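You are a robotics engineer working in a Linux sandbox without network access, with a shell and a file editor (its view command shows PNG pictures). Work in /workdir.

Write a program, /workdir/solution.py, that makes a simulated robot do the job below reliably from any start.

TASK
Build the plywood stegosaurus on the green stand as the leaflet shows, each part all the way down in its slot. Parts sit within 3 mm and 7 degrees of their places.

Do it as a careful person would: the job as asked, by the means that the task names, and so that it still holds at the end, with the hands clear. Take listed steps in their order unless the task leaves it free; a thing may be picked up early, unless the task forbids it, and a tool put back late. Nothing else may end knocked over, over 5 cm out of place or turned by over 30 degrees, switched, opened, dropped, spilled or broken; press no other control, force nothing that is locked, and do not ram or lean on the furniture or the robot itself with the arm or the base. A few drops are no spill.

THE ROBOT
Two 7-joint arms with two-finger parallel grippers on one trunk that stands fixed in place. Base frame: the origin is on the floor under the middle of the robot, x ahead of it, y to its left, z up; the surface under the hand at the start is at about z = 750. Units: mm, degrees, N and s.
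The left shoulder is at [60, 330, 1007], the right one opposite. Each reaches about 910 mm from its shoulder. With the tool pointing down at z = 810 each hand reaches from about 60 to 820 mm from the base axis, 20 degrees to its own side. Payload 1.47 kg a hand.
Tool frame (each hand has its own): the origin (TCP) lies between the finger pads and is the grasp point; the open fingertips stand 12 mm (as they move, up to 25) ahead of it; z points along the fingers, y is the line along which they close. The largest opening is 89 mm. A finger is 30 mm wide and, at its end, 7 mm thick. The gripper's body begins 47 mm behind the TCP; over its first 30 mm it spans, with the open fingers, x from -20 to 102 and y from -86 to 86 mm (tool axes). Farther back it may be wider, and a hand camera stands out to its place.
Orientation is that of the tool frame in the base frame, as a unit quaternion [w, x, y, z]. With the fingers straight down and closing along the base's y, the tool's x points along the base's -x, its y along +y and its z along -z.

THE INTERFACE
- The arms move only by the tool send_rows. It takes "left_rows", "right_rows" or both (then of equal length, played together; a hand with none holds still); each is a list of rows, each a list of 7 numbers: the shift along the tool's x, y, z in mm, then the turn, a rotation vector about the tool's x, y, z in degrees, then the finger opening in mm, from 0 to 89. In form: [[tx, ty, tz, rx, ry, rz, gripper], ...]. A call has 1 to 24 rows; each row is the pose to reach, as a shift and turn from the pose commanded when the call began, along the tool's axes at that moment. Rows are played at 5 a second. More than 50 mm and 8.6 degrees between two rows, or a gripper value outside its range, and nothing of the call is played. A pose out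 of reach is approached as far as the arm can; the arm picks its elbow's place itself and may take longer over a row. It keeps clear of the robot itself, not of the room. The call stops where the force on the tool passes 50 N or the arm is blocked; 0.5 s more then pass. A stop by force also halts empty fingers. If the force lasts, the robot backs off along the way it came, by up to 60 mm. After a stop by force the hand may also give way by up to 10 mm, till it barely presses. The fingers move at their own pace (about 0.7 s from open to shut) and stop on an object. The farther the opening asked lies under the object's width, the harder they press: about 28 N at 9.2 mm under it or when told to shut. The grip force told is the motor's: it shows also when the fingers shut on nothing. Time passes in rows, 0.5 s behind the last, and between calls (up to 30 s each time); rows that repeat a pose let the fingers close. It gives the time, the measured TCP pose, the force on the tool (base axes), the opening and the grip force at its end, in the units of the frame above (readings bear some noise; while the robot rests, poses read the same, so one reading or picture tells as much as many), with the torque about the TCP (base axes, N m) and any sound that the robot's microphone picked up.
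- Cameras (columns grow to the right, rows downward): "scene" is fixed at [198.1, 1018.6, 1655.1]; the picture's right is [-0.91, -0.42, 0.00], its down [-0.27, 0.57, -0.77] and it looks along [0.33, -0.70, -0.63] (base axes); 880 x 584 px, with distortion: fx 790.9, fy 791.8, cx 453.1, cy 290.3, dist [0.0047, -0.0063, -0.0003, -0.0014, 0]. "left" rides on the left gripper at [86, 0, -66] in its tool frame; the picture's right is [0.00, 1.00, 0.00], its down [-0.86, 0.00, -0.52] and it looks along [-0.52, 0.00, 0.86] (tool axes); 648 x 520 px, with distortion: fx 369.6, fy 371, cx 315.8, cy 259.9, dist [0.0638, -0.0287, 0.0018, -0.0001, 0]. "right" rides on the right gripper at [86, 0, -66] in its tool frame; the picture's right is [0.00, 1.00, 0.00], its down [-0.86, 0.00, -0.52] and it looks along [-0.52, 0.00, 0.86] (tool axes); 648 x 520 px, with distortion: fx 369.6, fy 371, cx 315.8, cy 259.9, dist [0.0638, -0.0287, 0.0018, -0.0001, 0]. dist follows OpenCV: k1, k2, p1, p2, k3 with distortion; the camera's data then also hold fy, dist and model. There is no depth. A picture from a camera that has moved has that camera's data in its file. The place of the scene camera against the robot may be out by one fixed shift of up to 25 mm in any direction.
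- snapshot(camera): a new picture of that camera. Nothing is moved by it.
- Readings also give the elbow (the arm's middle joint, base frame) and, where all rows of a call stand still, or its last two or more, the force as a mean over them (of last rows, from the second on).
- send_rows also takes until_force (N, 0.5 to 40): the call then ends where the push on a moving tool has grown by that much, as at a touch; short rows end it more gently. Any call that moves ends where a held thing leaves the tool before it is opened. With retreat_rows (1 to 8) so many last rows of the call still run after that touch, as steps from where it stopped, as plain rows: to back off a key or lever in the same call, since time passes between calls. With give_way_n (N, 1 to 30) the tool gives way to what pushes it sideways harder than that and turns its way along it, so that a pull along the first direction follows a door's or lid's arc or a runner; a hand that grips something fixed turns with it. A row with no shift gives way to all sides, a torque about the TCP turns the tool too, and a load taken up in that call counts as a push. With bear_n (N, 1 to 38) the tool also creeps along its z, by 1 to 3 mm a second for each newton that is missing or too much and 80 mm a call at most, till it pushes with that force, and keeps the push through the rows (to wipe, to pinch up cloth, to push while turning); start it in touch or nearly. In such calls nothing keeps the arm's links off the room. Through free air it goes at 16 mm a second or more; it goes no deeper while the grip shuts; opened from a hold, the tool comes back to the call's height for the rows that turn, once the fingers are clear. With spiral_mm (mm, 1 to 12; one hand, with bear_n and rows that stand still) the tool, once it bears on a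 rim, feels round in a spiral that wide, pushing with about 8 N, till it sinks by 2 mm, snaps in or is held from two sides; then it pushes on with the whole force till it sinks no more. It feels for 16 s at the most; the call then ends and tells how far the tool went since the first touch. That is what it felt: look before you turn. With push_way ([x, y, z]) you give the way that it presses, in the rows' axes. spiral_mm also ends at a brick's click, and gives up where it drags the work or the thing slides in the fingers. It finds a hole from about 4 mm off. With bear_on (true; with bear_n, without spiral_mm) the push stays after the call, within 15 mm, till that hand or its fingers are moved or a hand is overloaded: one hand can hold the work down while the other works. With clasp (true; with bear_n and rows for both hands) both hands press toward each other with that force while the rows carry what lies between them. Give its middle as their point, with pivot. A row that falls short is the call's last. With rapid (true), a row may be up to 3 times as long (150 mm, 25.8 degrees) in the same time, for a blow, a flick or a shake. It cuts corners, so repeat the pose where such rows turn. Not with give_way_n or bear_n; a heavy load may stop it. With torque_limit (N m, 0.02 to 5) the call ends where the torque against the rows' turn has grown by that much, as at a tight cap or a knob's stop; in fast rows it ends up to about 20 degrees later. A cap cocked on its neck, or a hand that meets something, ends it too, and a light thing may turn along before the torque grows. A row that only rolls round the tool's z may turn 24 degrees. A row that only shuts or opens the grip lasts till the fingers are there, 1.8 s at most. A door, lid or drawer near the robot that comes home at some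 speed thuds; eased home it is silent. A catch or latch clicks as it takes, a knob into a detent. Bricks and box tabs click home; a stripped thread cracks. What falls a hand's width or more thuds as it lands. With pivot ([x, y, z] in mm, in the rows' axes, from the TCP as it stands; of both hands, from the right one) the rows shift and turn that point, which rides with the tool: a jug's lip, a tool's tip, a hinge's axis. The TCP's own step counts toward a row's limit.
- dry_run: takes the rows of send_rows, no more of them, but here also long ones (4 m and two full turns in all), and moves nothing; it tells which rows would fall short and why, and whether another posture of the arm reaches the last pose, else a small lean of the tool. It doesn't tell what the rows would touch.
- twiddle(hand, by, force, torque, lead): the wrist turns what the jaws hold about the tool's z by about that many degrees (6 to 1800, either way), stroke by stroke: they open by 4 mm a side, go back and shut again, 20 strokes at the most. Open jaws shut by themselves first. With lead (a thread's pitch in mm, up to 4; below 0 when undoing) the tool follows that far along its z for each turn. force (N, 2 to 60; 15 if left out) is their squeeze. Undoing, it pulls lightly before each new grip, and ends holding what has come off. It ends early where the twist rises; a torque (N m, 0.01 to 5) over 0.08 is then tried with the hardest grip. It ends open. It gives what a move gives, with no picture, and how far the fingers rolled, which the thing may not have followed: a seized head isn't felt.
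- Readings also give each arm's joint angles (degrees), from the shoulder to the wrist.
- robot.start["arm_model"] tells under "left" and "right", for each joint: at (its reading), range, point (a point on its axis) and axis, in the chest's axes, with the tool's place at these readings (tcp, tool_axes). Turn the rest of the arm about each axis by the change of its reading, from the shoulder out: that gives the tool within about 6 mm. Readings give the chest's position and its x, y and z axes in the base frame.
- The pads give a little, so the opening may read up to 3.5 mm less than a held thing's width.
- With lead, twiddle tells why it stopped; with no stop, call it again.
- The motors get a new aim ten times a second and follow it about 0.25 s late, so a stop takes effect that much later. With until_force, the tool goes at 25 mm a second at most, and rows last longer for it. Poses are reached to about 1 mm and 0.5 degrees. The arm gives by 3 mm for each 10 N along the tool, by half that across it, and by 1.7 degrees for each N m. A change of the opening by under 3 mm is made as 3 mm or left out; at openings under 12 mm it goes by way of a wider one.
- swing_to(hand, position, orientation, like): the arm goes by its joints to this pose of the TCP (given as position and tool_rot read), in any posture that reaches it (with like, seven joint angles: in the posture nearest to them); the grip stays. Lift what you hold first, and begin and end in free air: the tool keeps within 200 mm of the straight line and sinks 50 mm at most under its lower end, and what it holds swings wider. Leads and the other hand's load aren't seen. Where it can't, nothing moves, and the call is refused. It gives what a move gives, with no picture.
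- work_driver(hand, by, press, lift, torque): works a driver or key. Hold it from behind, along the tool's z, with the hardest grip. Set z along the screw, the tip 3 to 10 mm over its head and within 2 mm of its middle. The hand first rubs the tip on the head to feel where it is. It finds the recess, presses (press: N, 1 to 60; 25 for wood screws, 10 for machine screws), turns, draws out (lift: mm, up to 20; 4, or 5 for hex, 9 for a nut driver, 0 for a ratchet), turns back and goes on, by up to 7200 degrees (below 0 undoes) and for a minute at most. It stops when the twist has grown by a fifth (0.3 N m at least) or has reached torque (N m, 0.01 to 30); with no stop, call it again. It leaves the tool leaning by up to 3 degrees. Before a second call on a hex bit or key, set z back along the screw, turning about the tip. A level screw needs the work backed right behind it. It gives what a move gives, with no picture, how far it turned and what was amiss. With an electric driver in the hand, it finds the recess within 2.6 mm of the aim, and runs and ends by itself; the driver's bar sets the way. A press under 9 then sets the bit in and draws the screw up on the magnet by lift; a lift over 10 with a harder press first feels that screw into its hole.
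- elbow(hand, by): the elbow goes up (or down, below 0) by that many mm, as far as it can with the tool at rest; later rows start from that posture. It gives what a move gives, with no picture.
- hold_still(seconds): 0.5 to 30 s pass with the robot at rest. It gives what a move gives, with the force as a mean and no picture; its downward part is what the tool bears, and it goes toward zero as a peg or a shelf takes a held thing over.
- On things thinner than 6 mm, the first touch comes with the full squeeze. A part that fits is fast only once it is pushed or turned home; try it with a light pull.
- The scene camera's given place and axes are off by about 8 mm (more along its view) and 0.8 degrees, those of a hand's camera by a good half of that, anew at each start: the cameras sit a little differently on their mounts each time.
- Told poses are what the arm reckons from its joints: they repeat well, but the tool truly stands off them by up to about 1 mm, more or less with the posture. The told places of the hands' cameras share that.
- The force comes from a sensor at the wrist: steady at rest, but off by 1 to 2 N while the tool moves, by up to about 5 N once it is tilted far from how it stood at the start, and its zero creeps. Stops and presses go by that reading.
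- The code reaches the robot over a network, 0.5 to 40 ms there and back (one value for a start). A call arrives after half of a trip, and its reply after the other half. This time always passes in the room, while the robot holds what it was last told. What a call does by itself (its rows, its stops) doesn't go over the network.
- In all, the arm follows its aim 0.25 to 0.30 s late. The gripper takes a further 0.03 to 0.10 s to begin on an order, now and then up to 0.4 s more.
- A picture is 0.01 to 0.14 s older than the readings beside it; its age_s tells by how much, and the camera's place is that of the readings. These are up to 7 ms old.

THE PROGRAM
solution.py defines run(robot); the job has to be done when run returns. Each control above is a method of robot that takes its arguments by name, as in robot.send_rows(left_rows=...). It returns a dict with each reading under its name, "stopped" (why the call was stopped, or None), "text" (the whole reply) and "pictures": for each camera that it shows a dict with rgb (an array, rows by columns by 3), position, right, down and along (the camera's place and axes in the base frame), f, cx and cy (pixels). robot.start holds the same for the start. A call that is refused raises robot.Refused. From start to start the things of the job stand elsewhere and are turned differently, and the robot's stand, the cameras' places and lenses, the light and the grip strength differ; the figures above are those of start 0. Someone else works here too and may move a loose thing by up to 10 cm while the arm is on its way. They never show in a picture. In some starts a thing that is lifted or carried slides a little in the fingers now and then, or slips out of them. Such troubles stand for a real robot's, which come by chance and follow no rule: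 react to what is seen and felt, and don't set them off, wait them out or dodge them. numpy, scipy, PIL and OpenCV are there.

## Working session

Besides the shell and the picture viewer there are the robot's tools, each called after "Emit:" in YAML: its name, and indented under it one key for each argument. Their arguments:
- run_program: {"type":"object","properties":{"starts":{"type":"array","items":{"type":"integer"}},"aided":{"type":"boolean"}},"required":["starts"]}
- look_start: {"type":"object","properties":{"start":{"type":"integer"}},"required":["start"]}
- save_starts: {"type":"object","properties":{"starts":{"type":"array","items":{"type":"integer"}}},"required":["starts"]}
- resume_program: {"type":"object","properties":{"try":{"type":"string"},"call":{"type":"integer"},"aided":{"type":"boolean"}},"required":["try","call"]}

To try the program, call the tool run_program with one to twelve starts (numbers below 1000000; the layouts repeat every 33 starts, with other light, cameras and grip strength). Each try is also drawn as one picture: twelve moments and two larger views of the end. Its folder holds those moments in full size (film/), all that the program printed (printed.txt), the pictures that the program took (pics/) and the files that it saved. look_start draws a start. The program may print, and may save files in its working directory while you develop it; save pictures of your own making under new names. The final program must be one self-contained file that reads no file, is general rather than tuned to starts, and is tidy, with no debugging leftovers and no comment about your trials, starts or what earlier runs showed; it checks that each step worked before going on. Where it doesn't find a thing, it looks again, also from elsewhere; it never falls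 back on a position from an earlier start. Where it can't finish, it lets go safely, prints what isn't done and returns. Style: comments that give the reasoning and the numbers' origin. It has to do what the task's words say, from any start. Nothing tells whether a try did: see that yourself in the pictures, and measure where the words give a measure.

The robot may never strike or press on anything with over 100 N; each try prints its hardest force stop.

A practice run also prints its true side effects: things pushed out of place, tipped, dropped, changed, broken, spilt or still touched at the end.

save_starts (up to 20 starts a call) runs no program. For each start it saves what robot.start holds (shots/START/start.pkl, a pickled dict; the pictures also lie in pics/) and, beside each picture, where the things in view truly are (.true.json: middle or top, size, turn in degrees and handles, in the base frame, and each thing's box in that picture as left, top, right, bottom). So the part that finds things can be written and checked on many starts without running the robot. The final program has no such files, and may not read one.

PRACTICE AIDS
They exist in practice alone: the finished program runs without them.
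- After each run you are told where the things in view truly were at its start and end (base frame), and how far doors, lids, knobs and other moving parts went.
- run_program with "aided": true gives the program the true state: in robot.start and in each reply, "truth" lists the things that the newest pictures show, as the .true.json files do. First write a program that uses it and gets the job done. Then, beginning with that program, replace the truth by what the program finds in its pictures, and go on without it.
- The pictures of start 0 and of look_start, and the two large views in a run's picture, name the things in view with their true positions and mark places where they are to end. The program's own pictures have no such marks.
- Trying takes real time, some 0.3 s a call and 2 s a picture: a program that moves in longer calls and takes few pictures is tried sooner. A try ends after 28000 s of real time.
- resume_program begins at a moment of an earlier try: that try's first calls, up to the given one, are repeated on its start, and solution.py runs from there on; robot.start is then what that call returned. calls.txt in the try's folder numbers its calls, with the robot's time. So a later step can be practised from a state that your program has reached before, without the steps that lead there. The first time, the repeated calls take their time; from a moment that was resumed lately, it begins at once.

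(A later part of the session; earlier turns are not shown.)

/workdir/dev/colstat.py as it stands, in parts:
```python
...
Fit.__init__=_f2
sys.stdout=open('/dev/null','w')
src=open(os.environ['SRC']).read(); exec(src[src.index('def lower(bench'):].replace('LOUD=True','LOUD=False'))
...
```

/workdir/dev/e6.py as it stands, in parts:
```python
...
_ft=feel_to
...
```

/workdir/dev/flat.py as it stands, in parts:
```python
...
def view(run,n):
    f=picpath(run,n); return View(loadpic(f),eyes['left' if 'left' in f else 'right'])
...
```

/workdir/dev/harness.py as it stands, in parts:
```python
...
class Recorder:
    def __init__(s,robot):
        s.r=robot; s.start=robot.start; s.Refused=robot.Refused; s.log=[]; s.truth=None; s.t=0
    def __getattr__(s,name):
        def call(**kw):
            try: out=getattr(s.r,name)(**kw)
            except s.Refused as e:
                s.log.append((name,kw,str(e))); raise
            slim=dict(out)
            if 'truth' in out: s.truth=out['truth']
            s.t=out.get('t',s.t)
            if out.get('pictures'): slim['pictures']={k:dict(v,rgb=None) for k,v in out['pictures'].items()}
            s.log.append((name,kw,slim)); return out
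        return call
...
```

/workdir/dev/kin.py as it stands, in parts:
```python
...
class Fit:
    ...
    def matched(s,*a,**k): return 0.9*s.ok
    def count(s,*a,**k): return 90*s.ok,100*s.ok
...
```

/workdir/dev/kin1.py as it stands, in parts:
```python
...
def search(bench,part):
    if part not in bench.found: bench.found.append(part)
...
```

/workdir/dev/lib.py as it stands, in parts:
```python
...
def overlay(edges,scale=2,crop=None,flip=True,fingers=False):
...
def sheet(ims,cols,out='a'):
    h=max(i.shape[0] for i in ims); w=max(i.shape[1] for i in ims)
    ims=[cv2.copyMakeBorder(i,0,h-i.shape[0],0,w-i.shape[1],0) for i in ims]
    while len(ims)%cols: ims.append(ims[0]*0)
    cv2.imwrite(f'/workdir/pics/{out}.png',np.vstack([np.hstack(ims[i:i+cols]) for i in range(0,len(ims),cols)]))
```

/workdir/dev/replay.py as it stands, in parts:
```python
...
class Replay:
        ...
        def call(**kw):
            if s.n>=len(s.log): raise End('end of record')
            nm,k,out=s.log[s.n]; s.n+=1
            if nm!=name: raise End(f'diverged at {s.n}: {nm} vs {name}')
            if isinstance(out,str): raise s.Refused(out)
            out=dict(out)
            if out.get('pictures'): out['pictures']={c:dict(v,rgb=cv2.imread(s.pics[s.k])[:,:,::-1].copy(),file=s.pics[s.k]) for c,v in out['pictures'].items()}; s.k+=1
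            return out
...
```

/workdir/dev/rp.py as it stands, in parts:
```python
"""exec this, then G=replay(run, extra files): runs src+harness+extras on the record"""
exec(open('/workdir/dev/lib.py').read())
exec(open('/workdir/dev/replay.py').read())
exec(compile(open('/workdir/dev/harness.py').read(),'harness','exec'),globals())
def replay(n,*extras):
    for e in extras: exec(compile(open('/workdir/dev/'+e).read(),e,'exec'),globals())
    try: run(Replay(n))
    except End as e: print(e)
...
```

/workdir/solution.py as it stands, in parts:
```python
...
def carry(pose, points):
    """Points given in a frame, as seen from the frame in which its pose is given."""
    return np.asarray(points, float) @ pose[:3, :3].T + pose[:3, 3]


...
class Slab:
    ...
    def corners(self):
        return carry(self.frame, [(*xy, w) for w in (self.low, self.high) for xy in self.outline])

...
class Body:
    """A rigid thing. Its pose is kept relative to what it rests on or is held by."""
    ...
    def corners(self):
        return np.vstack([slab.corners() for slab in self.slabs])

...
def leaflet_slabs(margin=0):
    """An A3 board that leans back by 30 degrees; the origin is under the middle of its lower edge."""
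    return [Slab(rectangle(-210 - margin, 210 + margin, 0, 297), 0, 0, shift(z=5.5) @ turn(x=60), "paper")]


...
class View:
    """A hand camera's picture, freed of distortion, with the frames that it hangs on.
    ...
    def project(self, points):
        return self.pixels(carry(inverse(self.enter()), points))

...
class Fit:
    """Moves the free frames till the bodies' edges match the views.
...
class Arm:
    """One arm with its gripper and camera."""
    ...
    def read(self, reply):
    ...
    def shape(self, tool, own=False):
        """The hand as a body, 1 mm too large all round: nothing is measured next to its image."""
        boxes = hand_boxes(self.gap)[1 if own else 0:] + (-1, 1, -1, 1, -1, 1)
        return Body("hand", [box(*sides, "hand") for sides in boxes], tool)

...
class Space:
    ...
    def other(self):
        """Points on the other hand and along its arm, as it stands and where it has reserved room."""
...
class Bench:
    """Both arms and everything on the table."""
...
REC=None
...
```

```bash
cd /workdir && cat runs/019_start1/log.txt | cut -c1-200 | grep -v "fit seek" | grep -v "fit locate" | head -330 | awk 'NR<=30 || /STEP|DONE|FAILED|lower|search|grip/' | head -150
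```

```text
[28 50s]     fit search 4 small plate [-0.18  0.03  0.02  0.03 -0.   -0.07] m 0.77 n94
[28 50s]   search skull [ 588.59 -174.52  750.23   -0.31    0.84   -4.98] n [ 0.09  1.   -0.01] mid [ 600.03 -175.45  762.07] cpu 6.0
[52 106s]     fit check 1 stand [-3.5  -0.7  -0.    0.   -0.    0.07] m 0.96 n219
[65 130s]     fit check 1 stand [ 2.01  0.37 -0.    0.   -0.    0.05] m 0.92 n209
[78 154s]     fit check 1 stand [-0.02 -2.5  -0.    0.   -0.   -0.04] m 0.94 n241
[89 175s]     fit check 1 stand [ 6.11 -1.86 -0.    0.    0.    0.11] m 0.95 n245
[140 235s] STEP 0 hind leg
[144 242s]     fit sight 1 hind leg [-0.   -0.08  0.01 -0.28 -0.02 -0.01] m 0.84 n115
[144 242s]   sight  cpu 1.2
[144 242s]   direct_grip left [ 0.  0. 93.] z[ 0.  0. -1.] x[1. 0. 0.] w5 lean 0 cpu 0.1
[153 255s]   pick gap 5.2 cpu 0.6
[158 265s]     fit fit_held 1 hind leg [-3.02 -0.06 -5.32  0.09  0.73  0.03] m 0.58 n112
[158 265s]     fit fit_held 1 hind leg [-3.08 -0.12 -5.29  0.18  0.73  0.07] m 0.61 n94
[158 265s]     fit fit_held 1 hind leg [16.63 -0.13 -3.31 -0.1  -8.9   0.08] m 0.17 n104
[158 265s]     fit fit_held 1 hind leg [-0.08 -0.01 -0.02  0.   -0.79 -0.  ] m 0.03 n64
[158 265s]     fit fit_held 1 hind leg [-3.34  0.   -2.34  0.04  2.82 -0.01] m 0.06 n118
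[158 265s]     fit fit_held 1 hind leg [ 0.16  0.01  2.41 -0.05 -1.79 -0.  ] m 0.05 n99
[158 265s]     fit fit_held 1 hind leg [-3.06 -0.08  1.65  0.15  0.73  0.04] m 0.61 n93
[158 265s]     fit fit_held 1 hind leg [ 21.27  -0.33   3.89   0.04 -13.11   0.04] m 0.60 n91
[158 265s]     fit fit_held 1 hind leg [-1.15  0.03  2.11 -0.02 -1.61 -0.01] m 0.08 n64
[158 265s]     fit fit_held 1 hind leg [-0.19 -0.05  1.92  0.07  1.54 -0.04] m 0.07 n135
[158 265s]     fit fit_held 1 hind leg [-2.03 -0.04 -2.7   0.03 -1.89 -0.  ] m 0.03 n102
[158 265s]     fit fit_held 1 hind leg [-3.04 -0.05  8.58  0.12  0.73 -0.  ] m 0.59 n93
[158 265s]     fit fit_held 1 hind leg [ 19.61  -0.28  10.63   0.01 -13.1    0.01] m 0.59 n91
[158 265s]     fit fit_held 1 hind leg [-0.45  0.02  6.32 -0.03 -1.54 -0.04] m 0.05 n61
[158 265s]     fit fit_held 1 hind leg [ 1.19 -0.06  6.98  0.05 -0.95 -0.05] m 0.06 n119
[158 265s]     fit fit_held 1 hind leg [-0.73  0.08  3.6  -0.05 -0.64  0.01] m 0.05 n101
[158 265s]     fit fit_held 1 hind leg [ 4.03 -0.07 -1.35 -0.03 -6.33  0.  ] m 0.09 n82
[158 265s]     fit fit_held 1 hind leg [ 16.18  -0.33  -4.53   0.07 -13.14   0.08] m 0.60 n93
[158 265s]     fit fit_held 1 hind leg [-0.02  0.01  0.75 -0.01 -0.48  0.  ] m 0.03 n69
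[168 276s]   lower False h 0.3 [ 0.5  -0.77  3.79 -0.05  0.06  0.19] F [-3.2  0.8 12.6] None cpu 0.0
[181 286s]   lower True h 0.3 [ 0.03  0.36  0.56  0.18 -0.15 -0.3 ] F [ 1.  -0.3  0.6] None cpu 0.0
[191 292s] DONE hind leg [ 0.2  -0.02  0.69 -0.06 -0.11 -0.02] [429.72 108.53 760.69  -0.06  -0.11   4.31]
[191 292s] STEP 1 foreleg
[196 299s]   direct_grip left [ 0.  0. 79.] z[ 0.  0. -1.] x[1. 0. 0.] w5 lean 0 cpu 0.1
[228 339s]   lower True h 0.3 [-0.07 -0.32  0.33 -0.08  0.02  0.15] F [0.6 0.  0.5] None cpu 0.0
[238 346s] DONE foreleg [ 0.14 -0.02  0.48 -0.86 -0.22  0.17] [441.95 -58.87 760.48  -0.87  -0.22   4.49]
[238 346s] STEP 2 backbone
[243 354s]   direct_grip left [ 0.    0.   45.89] z[ 0.  0. -1.] x[1. 0. 0.] w5 lean 0 cpu 0.1
[270 392s]   lower False h 0.3 [ 1.22  0.49 10.34  0.23 -0.24 -0.1 ] F [ 0.7 -2.9  0.9] stopped in row 3 (left hand): the force on the tool changed by as much as was asked; the commanded pose now lies
[277 399s]   lower True h 0.3 [ 0.16  0.32  0.36  0.24 -0.1   0.06] F [ 0.6  0.  -0.2] None cpu 0.0
[287 407s] DONE backbone [-0.01  0.23  0.09 -0.14  0.01 -0.04] [435.67  25.29 816.09  -0.14   0.01 -85.72]
[287 407s] STEP 3 long rib
[292 412s]   direct_grip left [20.5  0.  44.4] z[ 0.  0. -1.] x[1. 0. 0.] w5 lean 0 cpu 0.2
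[316 451s]   lower True h 0.3 [-0.83  0.01  0.08 -0.02  0.1  -0.07] F [0.5 0.  0.4] None cpu 0.0
[326 458s] DONE long rib [-0.18 -0.23 -0.02 -0.02  0.13  0.21] [435.32  25.02 815.3    0.03  -0.03   4.43]
[326 458s] STEP 4 plain rib
[331 466s]   direct_grip left [20.5  0.  35.4] z[ 0.  0. -1.] x[1. 0. 0.] w5 lean 0 cpu 0.3
[357 507s]   lower True h 0.3 [ 0.06 -0.4   0.43 -0.27 -0.3   0.19] F [ 0.5 -0.2  1.9] None cpu 0.0
[367 515s] DONE plain rib [-0.45 -0.3   0.65 -0.04  0.35  0.15] [437.38  -2.8  820.67  -0.01   0.17   4.29]
[367 515s] STEP 5 plain rib
[372 524s]   direct_grip left [20.5  0.  35.4] z[ 0.  0. -1.] x[1. 0. 0.] w5 lean 0 cpu 0.5
[395 558s]   lower True h 0.3 [ 0.39 -0.51  0.42  0.1   0.09 -0.11] F [ 0.2 -0.2  0.2] None cpu 0.0
[405 567s] DONE plain rib [ 0.02 -0.29  0.14  0.16  0.19 -0.12] [433.5   52.87 823.61   0.13   0.05   4.15]
[405 567s] STEP 6 short rib
[410 575s]   direct_grip left [20.5  0.  28.4] z[ 0.  0. -1.] x[1. 0. 0.] w5 lean 0 cpu 0.4
[436 615s]   lower True h 0.3 [ 0.36 -0.1   1.08 -0.1  -0.13 -0.05] F [-0.1 -0.2  2.3] None cpu 0.0
[446 623s] DONE short rib [ 0.1   0.03  1.18  0.04  0.17 -0.13] [440.34 -30.37 822.32  -0.04  -0.02   4.26]
[446 623s] STEP 7 short rib
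[451 631s]   direct_grip left [20.5  0.  26.4] z[ 0.  0. -1.] x[1. 0. 0.] w5 lean 0 cpu 0.4
[474 670s]   lower True h 0.3 [ 0.46 -0.43  0.51 -0.04  0.15 -0.08] F [0.2 0.  0.7] None cpu 0.0
[484 684s] DONE short rib [ 0.11 -0.31  0.84  0.22 -0.05  0.05] [432.12  80.82 830.44   0.14  -0.24   4.36]
[484 684s] STEP 8 wide ring
[489 692s]   direct_grip left [20.5  0.  15.3] z[ 0.  0. -1.] x[1. 0. 0.] w5 lean 0 cpu 0.4
[515 734s]   lower True h 0.3 [-0.27 -0.36  0.06 -0.06  0.17  0.2 ] F [ 0.2 -0.2  0.9] None cpu 0.0
[525 742s] DONE wide ring [-0.11 -0.12 -0.2  -0.14 -0.2   0.36] [444.34 -88.11 810.15  -0.13  -0.36   4.52]
[525 742s] STEP 9 wide ring
[530 750s]   sight FAILED the wide ring isn't where it should be
[550 772s]     fit search 4 spikes [ 0.05  0.02  0.02 -0.01 -0.   -0.11] m 0.79 n152
[550 772s]   search wide ring [545.42 412.59 758.01   0.6   -3.01 -10.51] n [0.18 0.98 0.01] mid [544.37 412.58 777.63] cpu 6.0
[550 772s]   direct_grip left [-20.5   0.   13.3] z[ 0.  0. -1.] x[1. 0. 0.] w5 lean 0 cpu 0.3
[556 786s]   pick FAILED the wide ring is no longer where it was
[574 805s]     fit search 4 spikes [ 0.08  0.02  0.02  0.   -0.   -0.08] m 0.79 n171
[574 805s]   search wide ring [543.82 412.56 758.06  -0.29  -2.21 169.43] n [-0.18 -0.98 -0.01] mid [544.54 412.32 777.69] cpu 6.4
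[574 805s]   direct_grip left [-20.5   0.   13.3] z[ 0.  0. -1.] x[1. 0. 0.] w5 lean 0 cpu 0.4
[599 850s]   lower True h 0.3 [ 0.03 -0.51  0.04 -0.23  0.06 -0.15] F [ 0.  -0.3  1.1] None cpu 0.0
```

View /workdir/runs/019_start7/film.png

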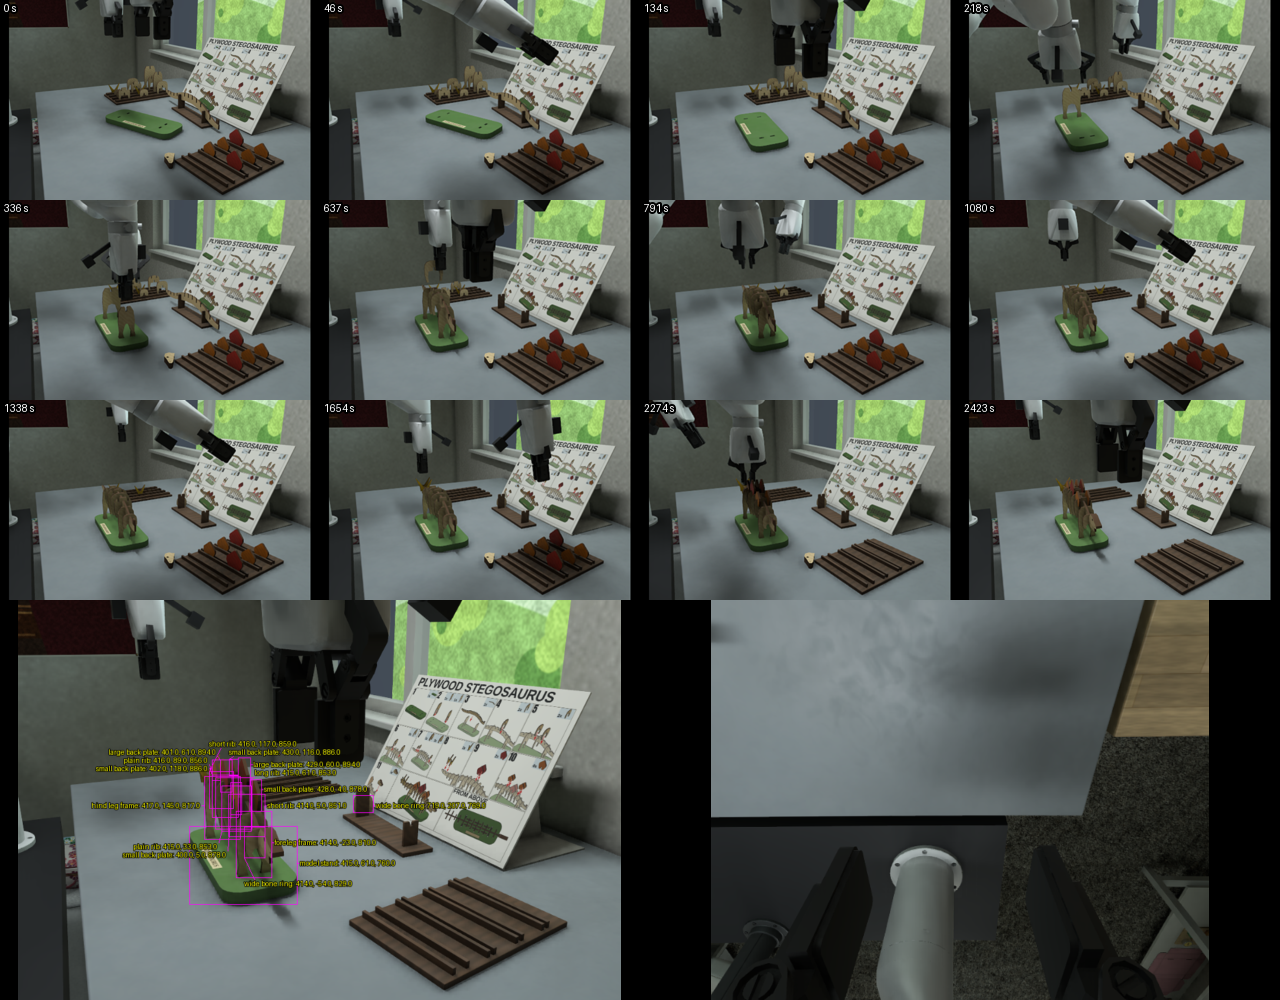

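```bash
cd /workdir && cat > dev/lg.py <<'E'
import sys,glob,re
f=glob.glob(f'/workdir/runs/{int(sys.argv[1]):03d}_start{sys.argv[2]}/log.txt')[0]
a,b=(int(sys.argv[3]),int(sys.argv[4])) if len(sys.argv)>4 else (0,10**9)
brief=len(sys.argv)>5 or len(sys.argv)==3
L=[l.rstrip() for l in open(f)]
out=[];i=0
key=lambda l:(re.match(r'\[(\d+) ',l).group(1),l.split()[3]) if ' fit ' in l and l.startswith('[') else None
while i<len(L):
    j=i
    while key(L[i]) and j+1<len(L) and key(L[j+1])==key(L[i]): j+=1
    m=re.match(r'\[(\d+) ',L[i]); n=int(m.group(1)) if m else a
    if a<=n<=b:
        if key(L[i]):
            if not brief:
                if j-i>2:
                    best=max(L[i:j+1],key=lambda l:float(l.split(' m ')[1].split()[0]))
                    out+=[L[i],f'      .. {j-i+1} fits, best '+best.split('fit',1)[1],L[j]] if 'fit_held' in L[i] else [f'[{n}]  .. {j-i+1} fits, best '+best.split('fit',1)[1]]
                else: out+=L[i:j+1]
        elif not brief or re.search('DONE|FAILED|GAVE|search|first_grip|hand_over|lay_down|lower False|feel_to|Error|File',L[i]): out.append(L[i])
    i=j+1
print('\n'.join(re.sub(' +',' ',l)[:170] for l in out))
E
python3 dev/lg.py 19 1 525 560; echo ...; python3 dev/lg.py 19 1 600 2000 b | head -50; for s in 2 0 3; do echo == $s; python3 dev/lg.py 19 $s 0 200 | head; done
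```

```text
[525 742s] fit set_in 2 wide ring [-0.11 -0.12 -0.2 -0.14 -0.2 0.36] m 0.68 n80
[525 742s] set_in cpu 7.2
[525 742s] DONE wide ring [-0.11 -0.12 -0.2 -0.14 -0.2 0.36] [444.34 -88.11 810.15 -0.13 -0.36 4.52]
[525 742s] STEP 9 wide ring
[530 750s] fit sight 1 wide ring [-0.21 0.07 0.01 -2.1 -0. -0.01] m 0.10 n49
[530 750s] sight FAILED the wide ring isn't where it should be
[550] .. 6 fits, best seek 4 wide ring [544.1 412.66 758.02 -0.32 -1.26 169.5 ] m 0.58 n124
[550 772s] fit search 4 spikes [ 0.05 0.02 0.02 -0.01 -0. -0.11] m 0.79 n152
[550 772s] search wide ring [545.42 412.59 758.01 0.6 -3.01 -10.51] n [0.18 0.98 0.01] mid [544.37 412.58 777.63] cpu 6.0
[550 772s] direct_grip left [-20.5 0. 13.3] z[ 0. 0. -1.] x[1. 0. 0.] w5 lean 0 cpu 0.3
[556 786s] fit recheck 1 wide ring [ 0.01 0.47 0.02 -0.36 0. -0.02] m 0.06 n107
[556 786s] pick FAILED the wide ring is no longer where it was
...
[609 860s] DONE wide ring [ 0.05 -0.12 0.06 0.21 -0.18 0.15] [427.47 140.7 830.23 0.17 -0.14 4.3 ]
[647 912s] DONE narrow ring [-0.08 -0.22 -0.06 -0.1 -0.16 0.59] [425.3 168.33 830. -0.17 -0.33 4.89]
[689 965s] set_in FAILED the stand had to be found anew
[715 999s] set_in FAILED the stand had to be found anew
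[738 1026s] DONE spikes [-0.16 -0.11 -0.2 0.07 -0.11 -0.06] [422.3 196.27 835.02 0.01 -0.16 4.32]
[776 1072s] DONE spikes [ 0.09 0.17 -0.08 -0.04 0.01 -0.14] [421.22 222.98 837.31 -0. -0.22 4.16]
[814 1130s] DONE large plate [-0.01 -0.39 -0.58 2.35 -0.31 0.1 ] [450.16 26.48 867.54 3.13 0.23 94.7 ]
[852 1186s] DONE large plate [-0.16 -0.82 -0.07 0.81 -0.39 1.26] [421.39 24.71 868.18 0.22 0.05 94.75]
[890 1242s] DONE small plate [-0.16 -0.33 -0.32 1.82 -0.38 0.21] [454.55 -29.61 857.11 2.84 -0.14 94.67]
[928 1302s] DONE small plate [-0.12 -0.31 -0.22 0.43 -0.19 1.12] [425.5 -31.54 857.5 0.36 0.03 95.31]
[966 1358s] DONE small plate [ 0.09 -0.57 -0.62 1.57 -0.17 -0.06] [446.77 82.28 864.7 2.29 0.11 94.6 ]
[1004 1414s] DONE small plate [ 0.01 -0.52 -0.11 0.81 -0.04 0.79] [417.75 80.5 865.34 -0.01 0.49 93.93]
[1061 1486s] search FAILED the skull can't be found
[1118 1559s] search FAILED the skull can't be found
[1175 1633s] search FAILED the skull can't be found
[1231 1706s] search FAILED the skull can't be found
[1289 1778s] search FAILED the skull can't be found
[1345 1849s] search FAILED the skull can't be found
[1402 1921s] search FAILED the skull can't be found
[1458 1993s] search FAILED the skull can't be found
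[1458 1993s] GAVE UP the skull is not in its place
[1458 1993s] DONE skull [ 437.43 -175.72 732.73 -0.28 0.85 -5.38] [ 589.43 -175.72 750.23 -0.32 0.84 -5.38]
== 2
[13] .. 28 fits, best locate_leaflet 2 leaflet [ 9.12 25.61 -0. -0. 0. 1.15] m 0.91 n77
[67 88s] search FAILED the skull can't be found
Traceback (most recent call last):
 File "solution.py", line 2195, in run
 try: main(REC)
 ~~~~^^^^^
 File "solution.py", line 2237, in main
 prepare(b); built=[]
 ~~~~~~~^^^
 File "solution.py", line 2141, in prepare
== 0
[13] .. 28 fits, best locate_leaflet 2 leaflet [ 27.93 6.79 -0. -0. -0. -10.89] m 0.89 n65
[65 85s] search FAILED the skull can't be found
Traceback (most recent call last):
 File "solution.py", line 2195, in run
 try: main(REC)
 ~~~~^^^^^
 File "solution.py", line 2237, in main
 prepare(b); built=[]
 ~~~~~~~^^^
 File "solution.py", line 2141, in prepare
== 3
[14] .. 28 fits, best locate_leaflet 2 leaflet [15.49 24.71 -0. -0. -0. 1.84] m 0.89 n64
[98 138s] search FAILED the skull can't be found
Traceback (most recent call last):
 File "solution.py", line 2195, in run
 try: main(REC)
 ~~~~^^^^^
 File "solution.py", line 2237, in main
 prepare(b); built=[]
 ~~~~~~~^^^
 File "solution.py", line 2141, in prepare
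```

```bash
cd /workdir && python3 dev/lg.py 19 7; python3 dev/lg.py 19 6 400 470
```

```text
[54 75s] search skull [ 488.32 -171.45 758.18 91.31 0.47 -122.47] n [-0.03 0. 1. ] mid [ 472.13 -174.54 757.79] cpu 5.6
[154 210s] DONE hind leg [ 0.01 -0.31 0.65 -1.48 -0.04 -0.07] [416.46 144.57 760.65 -1.48 -0.04 -1.15]
[174 238s] set_in FAILED the foreleg slipped out of the fingers
[192 261s] search foreleg [ 596.18 229.35 752.52 -90.11 0.45 -178.17] n [ 0.01 0. -1. ] mid [597.8 178.87 752.42] cpu 6.7
[192 261s] first_grip left [ 0. 2.2 56. ] z[0. 1. 0.] x[-0. -0. 1.] w48 lean 0 cpu 0.6
[229 310s] hand_over right 4.8 cpu 1.2
[255 338s] DONE foreleg [-0.31 0.13 0.61 -0. -0.09 -0.08] [413.45 -23.78 760.61 -0. -0.09 -1.13]
[297 389s] DONE backbone [-0. -0.05 0.11 -0.04 0. -0.11] [415.14 60.85 816.11 -0.04 0. -91.05]
[337 444s] DONE long rib [-0.12 -0.15 -0.01 0. 0.03 -0.01] [415.45 60.46 815.1 0.08 -0.09 -1.11]
[357 474s] set_in FAILED the plain rib doesn't show in the hand
[359 478s] set_in FAILED the plain rib doesn't show in the hand
[368 501s] lay_down cpu 0.7
[368 501s] hand_over FAILED the plain rib can't be handed over as it is held
[387 526s] search plain rib [585.38 128.55 753.05 90.62 -0.06 -0.82] n [-0. -0.01 1. ] mid [584.91 95.85 752.7 ] cpu 8.7
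[387 526s] first_grip left [ 0. -2.2 39. ] z[ 0. -1. 0.] x[-0. -0. -1.] w56 lean 0 cpu 2.0
[422 578s] hand_over right 5.3 cpu 2.6
[446 605s] DONE plain rib [-0.02 0.14 0.6 0.07 0.31 -0.11] [414.85 33.34 820.47 0.07 0.28 -1.22]
[488 660s] DONE plain rib [0.09 0.05 0.14 0.01 0.34 0.12] [415.92 88.88 823.49 0.02 0.15 -0.94]
[510 696s] set_in FAILED the short rib doesn't show in the hand
[531 721s] DONE short rib [-0.14 -0.13 1.1 0.01 0.33 0.3 ] [414.04 4.55 821.91 0.03 0.32 -0.64]
[569 775s] DONE short rib [ 0.03 -0.33 0.85 0.21 -0.32 -0.31] [416.12 116.37 830.34 0.2 -0.54 -1.33]
[574 783s] sight FAILED the wide ring isn't where it should be
[593 810s] search wide ring [ 615.22 361.49 758.15 -0.29 -3.38 -175.28] n [ 0.08 -1. -0.01] mid [616.38 361.49 777.77] cpu 5.5
[629 859s] DONE wide ring [-0.1 -0.29 -0.56 0.05 -0.05 -0.18] [413.4 -53.71 809.93 0.07 -0.24 -1.12]
[646 884s] set_in FAILED the wide ring slipped out of the fingers
[720 975s] search FAILED the wide ring can't be found
[791 1065s] search FAILED the wide ring can't be found
[862 1159s] search FAILED the wide ring can't be found
[934 1251s] search FAILED the wide ring can't be found
[1007 1344s] search FAILED the wide ring can't be found
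[1062 1411s] search FAILED the wide ring can't be found
[1134 1506s] search FAILED the wide ring can't be found
[1134 1506s] GAVE UP the wide ring is not in its place
[1134 1506s] DONE wide ring [ 177.06 -532.76 918.02 -0.63 -0.27 -91.14] [416.76 177.06 931.92 -0.22 -0.58 -1.14]
[1172 1558s] DONE narrow ring [-0.12 0.12 -0.08 -0.06 -0.34 0.13] [417. 204.79 830. -0.01 -0.42 -0.72]
[1211 1603s] DONE spikes [ 0. -0.11 -0.11 0.08 0.13 0.04] [417.7 232.52 834.97 0.14 0.04 -0.9 ]
[1250 1647s] DONE spikes [-0.13 0.05 -0.25 0.12 0.02 -0.05] [417.87 258.43 836.8 0.1 -0.24 -0.94]
[1263 1672s] feel_to short 1.2583386600272064 [0.1 0.4 0.5]
[1266 1675s] set_in FAILED the large plate slipped out of the fingers
[1342 1765s] search FAILED the large plate can't be found
[1416 1857s] search large plate [ 613.56 -161.59 770.47 109.3 6.32 165.53] n [-0.06 0.36 0.93] mid [ 621.05 -138.23 761.87] cpu 17.6
[1416 1857s] first_grip right [ 0. -2.2 24. ] z[ 0. -1. 0.] x[-0. -0. -1.] w46 lean 0 cpu 1.0
[1452 1912s] hand_over left 5.3 cpu 6.9
[1475 1942s] DONE large plate [-0.14 -0.48 -0.36 2.21 -0.06 0.25] [429.63 60.33 867.42 3.31 -0.13 89.3 ]
[1518 2002s] lower False h 0.3 [ 1.06 -0.85 18.05 -0.22 -0.46 -0.11] F [-0.5 -0.7 2.1] stopped in row 4 (right hand): the force on the tool changed by as much as was aske
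[1524 2012s] set_in FAILED the large plate doesn't go into its slot
[1544 2038s] DONE large plate [-0.02 -0.68 0.51 1.57 -0.41 0.47] [401.34 60.93 868.15 0.2 -0.33 89.1 ]
[1582 2093s] DONE small plate [-0.15 -0.19 -0.11 2.33 -0.25 0.12] [428.93 3.95 857.07 3.32 -0.2 89.02]
[1620 2151s] DONE small plate [-0. -0.39 0.36 1.18 -0.13 -0.12] [400.27 4.48 857.45 0.09 -0.26 89.28]
[1658 2208s] DONE small plate [-0.08 -0.11 -0.13 1.63 -0.72 2.01] [430.38 115.8 864.93 2.21 -0.91 89.57]
[1706 2278s] DONE small plate [ 0.02 -0.36 0.48 0.76 -0.32 0.5 ] [402.11 117.6 865.27 -0.09 -0.17 87.06]
[1724 2302s] search skull [ 487.9 -171.59 757.48 89.16 0.2 -122.4 ] n [ 0.01 -0.01 1. ] mid [ 471.72 -174.7 757.61] cpu 5.7
[1724 2302s] first_grip right [11.11 -7.65 8.8 ] z[ 0. -1. 0.] x[-0.26 -0. -0.97] w54 lean 0 cpu 0.9
[1762 2355s] hand_over left 15.6 cpu 1.4
[1787 2385s] DONE skull [-0.21 0.02 1.81 -0.08 3.14 -0.29] [413.02 -90.74 835.53 0.19 3.28 -90.95]
[401 550s] pick gap 4.7 cpu 0.9
[405 557s] fit check 1 stand [-0.07 -0.71 0. -0. -0. 0.01] m 0.72 n98
[415 570s] set_in FAILED the stand had to be found anew
[420 581s] fit check 1 stand [ 0.8 -0.33 0. -0. 0. -0.09] m 0.72 n100
[420 581s] fit fit_held 1 short rib [-1.05 0.01 0.26 0.01 -0.06 0.02] m 0.65 n66
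[426 586s] fit check 1 stand [-0.01 -0.14 0. -0. -0. 0.02] m 0.74 n99
[435 598s] set_in FAILED the stand had to be found anew
[440 608s] fit check 1 stand [ 0.76 0.21 0. 0. -0. 0.01] m 0.73 n97
[449 620s] set_in FAILED the stand had to be found anew
[454 630s] fit check 1 stand [ 1.39 -0.14 0. -0. -0. 0.06] m 0.74 n98
[463 642s] set_in FAILED the stand had to be found anew
[468 651s] fit check 1 stand [ 1.13 -0.18 -0. -0. -0. -0.01] m 0.73 n96
[468 651s] fit fit_held 1 short rib [0.5 0.03 0.08 0.01 0.09 0.03] m 0.70 n62
Traceback (most recent call last):
 File "solution.py", line 2195, in run
 try: main(REC)
 ~~~~^^^^^
 File "solution.py", line 2242, in main
 try: fit_part(b,part,sup,seat)
 ~~~~~~~~^^^^^^^^^^^^^^^^^
 File "solution.py", line 2168, in fit_part
 raise Failed(f"the {part.name} is not in its place")
<run_path>.Failed: the short rib is not in its place
```

```bash
cd /workdir && cat dev/replay.py dev/surv.py; ls runs/019_start6 | head; ls runs/019_start6/pics | wc -l; grep -n "" runs/019_start6/calls.txt | sed -n 400,418p | cut -c1-120; du -sh runs; df -h /workdir | tail -1
```

```text
"""replay.py RUN [solution file]: run the program against the recorded replies"""
import sys,glob,pickle,cv2,os
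class End(BaseException): pass
class Replay:
    replay=True
    class Refused(Exception): pass
    def __init__(s,run):
        s.start,s.log=pickle.load(open(glob.glob(f'/workdir/runs/{run}/rec.pkl')[0],'rb')); s.n=0
        s.pics=sorted(f for f in glob.glob(f'/workdir/runs/{run}/pics/*.png') if not os.path.basename(f).startswith('000')); s.pics=s.pics[len(s.pics)-sum(l[0]=='snapshot' for l in s.log):]; s.k=0
    def __getattr__(s,name):
        def call(**kw):
            if s.n>=len(s.log): raise End('end of record')
            nm,k,out=s.log[s.n]; s.n+=1
            if nm!=name: raise End(f'diverged at {s.n}: {nm} vs {name}')
            if isinstance(out,str): raise s.Refused(out)
            out=dict(out)
            if out.get('pictures'): out['pictures']={c:dict(v,rgb=cv2.imread(s.pics[s.k])[:,:,::-1].copy(),file=s.pics[s.k]) for c,v in out['pictures'].items()}; s.k+=1
            return out
        return call
"""exec: survey_of(run) -> bench, views from a recorded run's first survey"""
exec(open('/workdir/dev/rp.py').read())
class R2(Replay):
    def __getattr__(s,name):
        def call(**kw):
            if name in('send_rows','swing_to'):
                k=s.n
                while s.log[k][0]!='hold_still': k+=1
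                s.n=k; return dict(s.log[k][2],stopped=None)
            return Replay.__getattr__(s,name)(**kw)
        return call
def survey_of(r):
    global REC,travel
    keep=travel; travel=lambda arm,g,t: arm.read(arm.robot.send_rows()) or True
    REC=Recorder(R2(r)); b=Bench(REC); views=b.survey([b.stand,*b.racks.values()]); b.calibrate(views); travel=keep
    return b,views
calls.txt
film
film.png
log.txt
pics
printed.txt
rec.pkl
solution.py
236
400:400 548.5 s send_rows
401:401 549.5 s send_rows
402:402 553.7 s send_rows
403:403 555.6 s send_rows
404:404 556.6 s hold_still
405:405 556.6 s snapshot
406:406 560.6 s send_rows
407:407 561.6 s hold_still
408:408 561.6 s snapshot
409:409 565.2 s swing_to
410:410 565.9 s send_rows
411:411 566.9 s hold_still
412:412 566.9 s snapshot
413:413 568.9 s swing_to
414:414 569.6 s send_rows
415:415 570.5 s send_rows
416:416 575.8 s send_rows
417:417 579.4 s swing_to
418:418 580.1 s send_rows
812M	runs
/dev/vda        252G  2.4G   79G   3% /
```

```bash
cd /workdir && cat > dev/dump.py <<'E'


# ---- dev: record the state before each fit, so that vision can be tried offline
CASES=[]; THE={}
_look=Arm.look
def _lk(s):
    v=_look(s); v.note=(s.side,len(REC.log),s.gap,s.other.pose.copy(),s.other.gap); return v
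Arm.look=_lk
_binit=Bench.__init__
def _bi(s,r): _binit(s,r); THE['b']=s
Bench.__init__=_bi
def _ident(b,views,x):
    if x is None: return None
    if x is b.stand: return ('stand',)
    if x is b.leaflet: return ('leaflet',)
    for n,r in b.racks.items():
        if x is r: return ('rack',n)
    for i,p in enumerate(b.parts):
        if x is p: return ('part',i)
    for n,a in b.arms.items():
        if x is a.tool: return ('tool',n)
        if x is a.mount: return ('mount',n)
    for i,v in enumerate(views):
        if x is v.tool: return ('view',i)
    return ('other',x.name)
def dump_case(who,views,**k):
    b=THE['b']; I=lambda x:_ident(b,views,x)
    if CASES and CASES[-1]['n']==len(REC.log) and CASES[-1]['who']==who and who!='seek': return
    conv=lambda v: I(v) if isinstance(v,Body) else [conv(x) for x in v] if isinstance(v,list) else {I(a):c for a,c in v.items()} if isinstance(v,dict) else v
    CASES.append(dict(who=who,n=len(REC.log),bodies={I(x):(I(x.parent),x.local.copy()) for x in [b.stand,*b.racks.values(),*b.parts]},
        found=conv(b.found),leaflet=b.leaflet and (b.leaflet.local.copy(),b.leaflet.corners[:,0].max()-210),
        arms={n:(a.pose.copy(),a.joints.copy(),a.gap,I(a.held),a.mount.local.copy()) for n,a in b.arms.items()},
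        views=[(v.note,v.told.copy(),v.tool.local.copy()) for v in views],args={a:conv(c) for a,c in k.items()}))
_F0=Fit.__init__
def _f2(s,views,bodies,scene,free,*a,**k):
    import sys
    f=sys._getframe(1)
    while f.f_code.co_name in('_f','_fi'): f=f.f_back
    if f.f_code.co_name not in('seek','locate','locate_leaflet'): dump_case(f.f_code.co_name,views,bodies=list(bodies),scene=list(scene),free=dict(free),a=a,k=tuple(k.items()))
    _F0(s,views,bodies,scene,free,*a,**k)
Fit.__init__=_f2
_seek=seek
def seek(bench,part,views,spot):
    dump_case('seek',views,part=part,spot=spot); return _seek(bench,part,views,spot)
_cm=colour_maps
def colour_maps(views):
    dump_case('survey',views); return _cm(views)
_run=run
def run(robot):
    try: _run(robot)
    finally: pickle.dump(CASES,open('cases.pkl' if type(robot).__name__!='Replay' else os.environ['OUT'],'wb'))
E
cat > dev/mkcases.py <<'E'
import os,sys
os.environ['SRC']=f'/workdir/runs/{sys.argv[1]}/solution.py'; os.environ['OUT']=f'/workdir/runs/{sys.argv[1]}/cases.pkl'
exec(open('/workdir/dev/rp.py').read())
LOG=open('/dev/null','w')
replay(sys.argv[1],'dump.py','e6.py')
E
cat > dev/cs.py <<'E'
"""exec: C=cases(run); b,views,args=load(run,case)"""
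exec(open('/workdir/dev/lib.py').read())
import functools as _ft
@_ft.cache
def record(run):
    start,log=pickle.load(open(f'/workdir/runs/{run}/rec.pkl','rb'))
    pics=sorted(f for f in glob.glob(f'/workdir/runs/{run}/pics/*.png') if not os.path.basename(f).startswith('000'))
    ns=[i+1 for i,l in enumerate(log) if l[0]=='snapshot']; pics=pics[len(pics)-len(ns):]
    return start,log,dict(zip(ns,pics))
@_ft.cache
def cases(run): return pickle.load(open(f'/workdir/runs/{run}/cases.pkl','rb'))
def pick_case(run,who,n): return [c for c in cases(run) if c['who']==who and c['n']==n][0]
def picture(run,n):
    start,log,pics=record(run); (p,)=log[n-1][2]['pictures'].values(); return dict(p,rgb=cv2.imread(pics[n])[:,:,::-1].copy())
def load(run,c):
    start,log,pics=record(run)
    class R: pass
    r=R(); r.start=start; b=Bench(r); views=[]
    if c['leaflet']: b.leaflet=Body('leaflet',leaflet_slabs(c['leaflet'][1]),local=c['leaflet'][0])
    def B(i):
        if i is None: return None
        return {'stand':lambda:b.stand,'leaflet':lambda:b.leaflet,'rack':lambda:b.racks[i[1]],'part':lambda:b.parts[i[1]],'tool':lambda:b.arms[i[1]].tool,'mount':lambda:b.arms[i[1]].mount,'view':lambda:views[i[1]].tool}[i[0]]()
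    for n,(pose,j,gap,held,mount) in c['arms'].items():
        a=b.arms[n]; a.pose=pose; a.tool.local=pose; a.joints=j; a.gap=gap; a.held=B(held); a.mount.local=mount.copy()
    for (side,n,gap,opose,ogap),told,tool in c['views']:
        a=b.arms[side]; v=View(picture(run,n),told,a.mount); v.tool.local=tool.copy(); v.n=n; v.side=side
        keep=a.gap,a.other.gap; a.gap,a.other.gap=gap,ogap
        v.hands=[a.shape(v.tool,own=True),a.other.shape(Body('tool',local=opose))]; a.gap,a.other.gap=keep; views.append(v)
    for i,(p,local) in c['bodies'].items(): B(i).parent=B(p) if p is None or p[0]!='other' else None; B(i).local=local.copy()
    b.found=[B(i) for i in c['found']]
    A=dict(c['args'])
    for k in('bodies','scene'):
        if k in A: A[k]=[B(i) for i in A[k]]
    if 'free' in A: A['free']={B(i):l for i,l in A['free'].items()}
    if 'part' in A: A['part']=B(A['part'])
    return b,views,A
def refit(views,A): return Fit(views,A['bodies'],A['scene'],A['free'],*A['a'],**dict(A['k']))
def zoom(e,part,label='',size=600,least=50):
    px=e.view.project(carry(part.pose,part.corners)) if part is not None else np.array([[0,0],[648,520]])
    c=(px.min(0)+px.max(0))/2; h=min(max(np.ptp(px,axis=0).max()/2+25,least),324); c=np.clip(c,min(h,260),[648-min(h,324),520-min(h,260)])
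    im=overlay(e,scale=size/2/h,crop=(max(c[0]-h,0),c[0]+h,max(c[1]-h,0),c[1]+h)); cv2.putText(im,label,(5,20),0,.55,(0,255,255),2); return im
E
export OMP_NUM_THREADS=1; (python3 dev/mkcases.py 019_start7 > /tmp/a7.txt 2>&1 &) ; for s in 6 2 0 3 1; do python3 dev/mkcases.py 019_start$s 2>&1 | tail -1; done; cat /tmp/a7.txt | tail -1; ls -la runs/019_*/cases.pkl
```

```text
real 86 cpu 86
real 15 cpu 15
real 12 cpu 12
real 26 cpu 26
diverged at 90: send_rows vs swing_to
diverged at 125: hold_still vs swing_to
-rw-r--r-- 1 agent agent  26713 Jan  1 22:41 runs/019_start0/cases.pkl
-rw-r--r-- 1 agent agent  63469 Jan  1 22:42 runs/019_start1/cases.pkl
-rw-r--r-- 1 agent agent  26713 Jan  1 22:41 runs/019_start2/cases.pkl
-rw-r--r-- 1 agent agent  55223 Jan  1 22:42 runs/019_start3/cases.pkl
-rw-r--r-- 1 agent agent 648198 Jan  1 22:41 runs/019_start6/cases.pkl
-rw-r--r-- 1 agent agent  66332 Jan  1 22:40 runs/019_start7/cases.pkl
```

```bash
cd /workdir && python3 - <<'E'
s=open('dev/replay.py').read()
s=s.replace("""            nm,k,out=s.log[s.n]; s.n+=1
""","""            if s.log[s.n][0]!=name and os.environ.get('LOOSE'):
                if name=='hold_still':
                    while s.log[s.n][0]!='hold_still': s.n+=1; REC.log.append(None)
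                elif s.log[s.n][0]=='hold_still':
                    REC.skip=True; return dict(s.log[s.n][2],stopped=None)
                else: name_=s.log[s.n][0]; return getattr(s,name_)(**kw) if not isinstance(s.log[s.n][2],str) else (setattr(s,'n',s.n+1),REC.log.append(None),call(**kw))[2]
            nm,k,out=s.log[s.n]; s.n+=1
""")
open('dev/replay.py','w').write(s)
s=open('dev/harness.py').read()
s=s.replace("            s.log.append((name,kw,slim)); return out","            if s.skip: s.skip=False; return out\n            s.log.append((name,kw,slim)); return out").replace("s.truth=None;","s.truth=None; s.skip=False;")
open('dev/harness.py','w').write(s)
E
export OMP_NUM_THREADS=1 LOOSE=1; (python3 dev/mkcases.py 019_start7 > /tmp/a7.txt 2>&1 &) ; python3 dev/mkcases.py 019_start1 2>&1 | tail -1; sleep 20; tail -1 /tmp/a7.txt; ls -la runs/019_*/cases.pkl
```

```text
real 20 cpu 20
real 38 cpu 38
-rw-r--r-- 1 agent agent  26713 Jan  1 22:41 runs/019_start0/cases.pkl
-rw-r--r-- 1 agent agent  68726 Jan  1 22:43 runs/019_start1/cases.pkl
-rw-r--r-- 1 agent agent  26713 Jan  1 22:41 runs/019_start2/cases.pkl
-rw-r--r-- 1 agent agent  55223 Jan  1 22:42 runs/019_start3/cases.pkl
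-rw-r--r-- 1 agent agent 648198 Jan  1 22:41 runs/019_start6/cases.pkl
-rw-r--r-- 1 agent agent 147217 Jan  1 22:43 runs/019_start7/cases.pkl
```

```bash
cd /workdir && cat > /tmp/v1.py <<'E'
exec(open('/workdir/dev/cs.py').read())
ims=[]
r='019_start6'
for n in (405,408,426):
    c=pick_case(r,'check',n); b,views,A=load(r,c); f=refit(views,A); print(n,f.matched(tolerance=1.8),f.count(tolerance=1.8),[(x.name,np.round(f.count(x,1.8))) for x in A['bodies']])
    if n!=426: ims.append(zoom(f.edges[0],None,str(n),size=648))
sheet(ims,2)
E
python3 /tmp/v1.py
```

```text
405 0.544752308984047 (np.float64(324.4), np.float64(587.5)) [('stand', array([78., 99.])), ('short rib', array([70., 98.])), ('plain rib', array([28., 70.])), ('foreleg', array([38., 52.])), ('long rib', array([33., 73.])), ('plain rib', array([21., 50.])), ('hind leg', array([13., 29.])), ('backbone', array([ 44., 117.]))]Traceback (most recent call last):
  File "/tmp/v1.py", line 5, in <module>
    c=pick_case(r,'check',n); b,views,A=load(r,c); f=refit(views,A); print(n,f.matched(tolerance=1.8),f.count(tolerance=1.8),[(x.name,np.round(f.count(x,1.8))) for x in A['bodies']])
  File "<string>", line 12, in pick_case
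IndexError: list index out of range
```

View /workdir/pics/a.png

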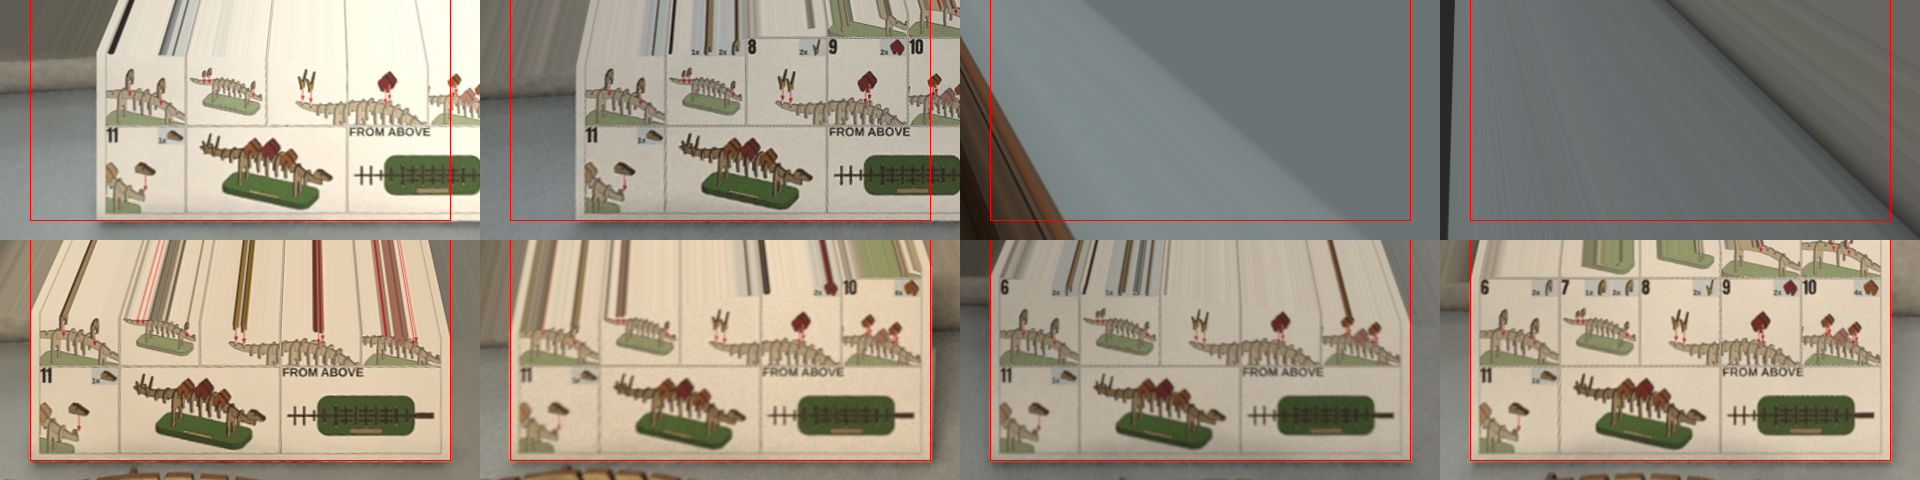

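```bash
cd /workdir && sed -i 's/for n in (405,408,426)/for n in (405,426)/; s/if n!=426: //' /tmp/v1.py && python3 /tmp/v1.py
```

```text
405 0.544752308984047 (np.float64(324.4), np.float64(587.5)) [('stand', array([78., 99.])), ('short rib', array([70., 98.])), ('plain rib', array([28., 70.])), ('foreleg', array([38., 52.])), ('long rib', array([33., 73.])), ('plain rib', array([21., 50.])), ('hind leg', array([13., 29.])), ('backbone', array([ 44., 117.]))]
426 0.5457888285764314 (np.float64(311.7), np.float64(563.1)) [('stand', array([ 82., 100.])), ('short rib', array([ 66., 100.])), ('plain rib', array([31., 72.])), ('foreleg', array([37., 52.])), ('long rib', array([32., 75.])), ('plain rib', array([17., 49.])), ('hind leg', array([ 4., 12.])), ('backbone', array([ 43., 105.]))]
```

View /workdir/pics/a.png

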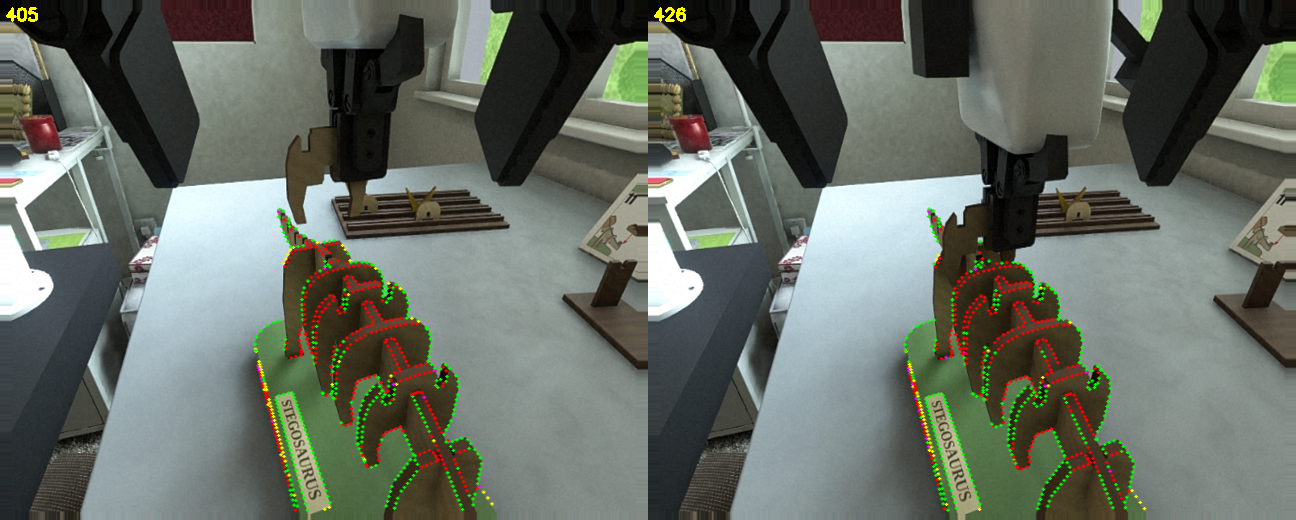

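```bash
cd /workdir && grep -n "snapshot" runs/019_start1/calls.txt | awk -F: '{print NR, $1}' | awk '$2==530||$2==556||$2==679||$2==681||$2==1010' ; python3 - <<'E'
exec(open('/workdir/dev/cs.py').read())
ims=[]
for r,n in (('019_start1',530),('019_start1',556),('019_start7',574),('019_start7',357),('019_start7',510),('019_start7',359)):
    start,log,pics=record(r); n=max(k for k in pics if k<=n)
    im=cv2.imread(pics[n])[::-1,::-1].copy(); cv2.putText(im,f'{r} {n}',(5,510),0,.6,(0,255,255),2); ims.append(im)
sheet(ims,3)
E
```

```text
111 530
116 556
144 679
```

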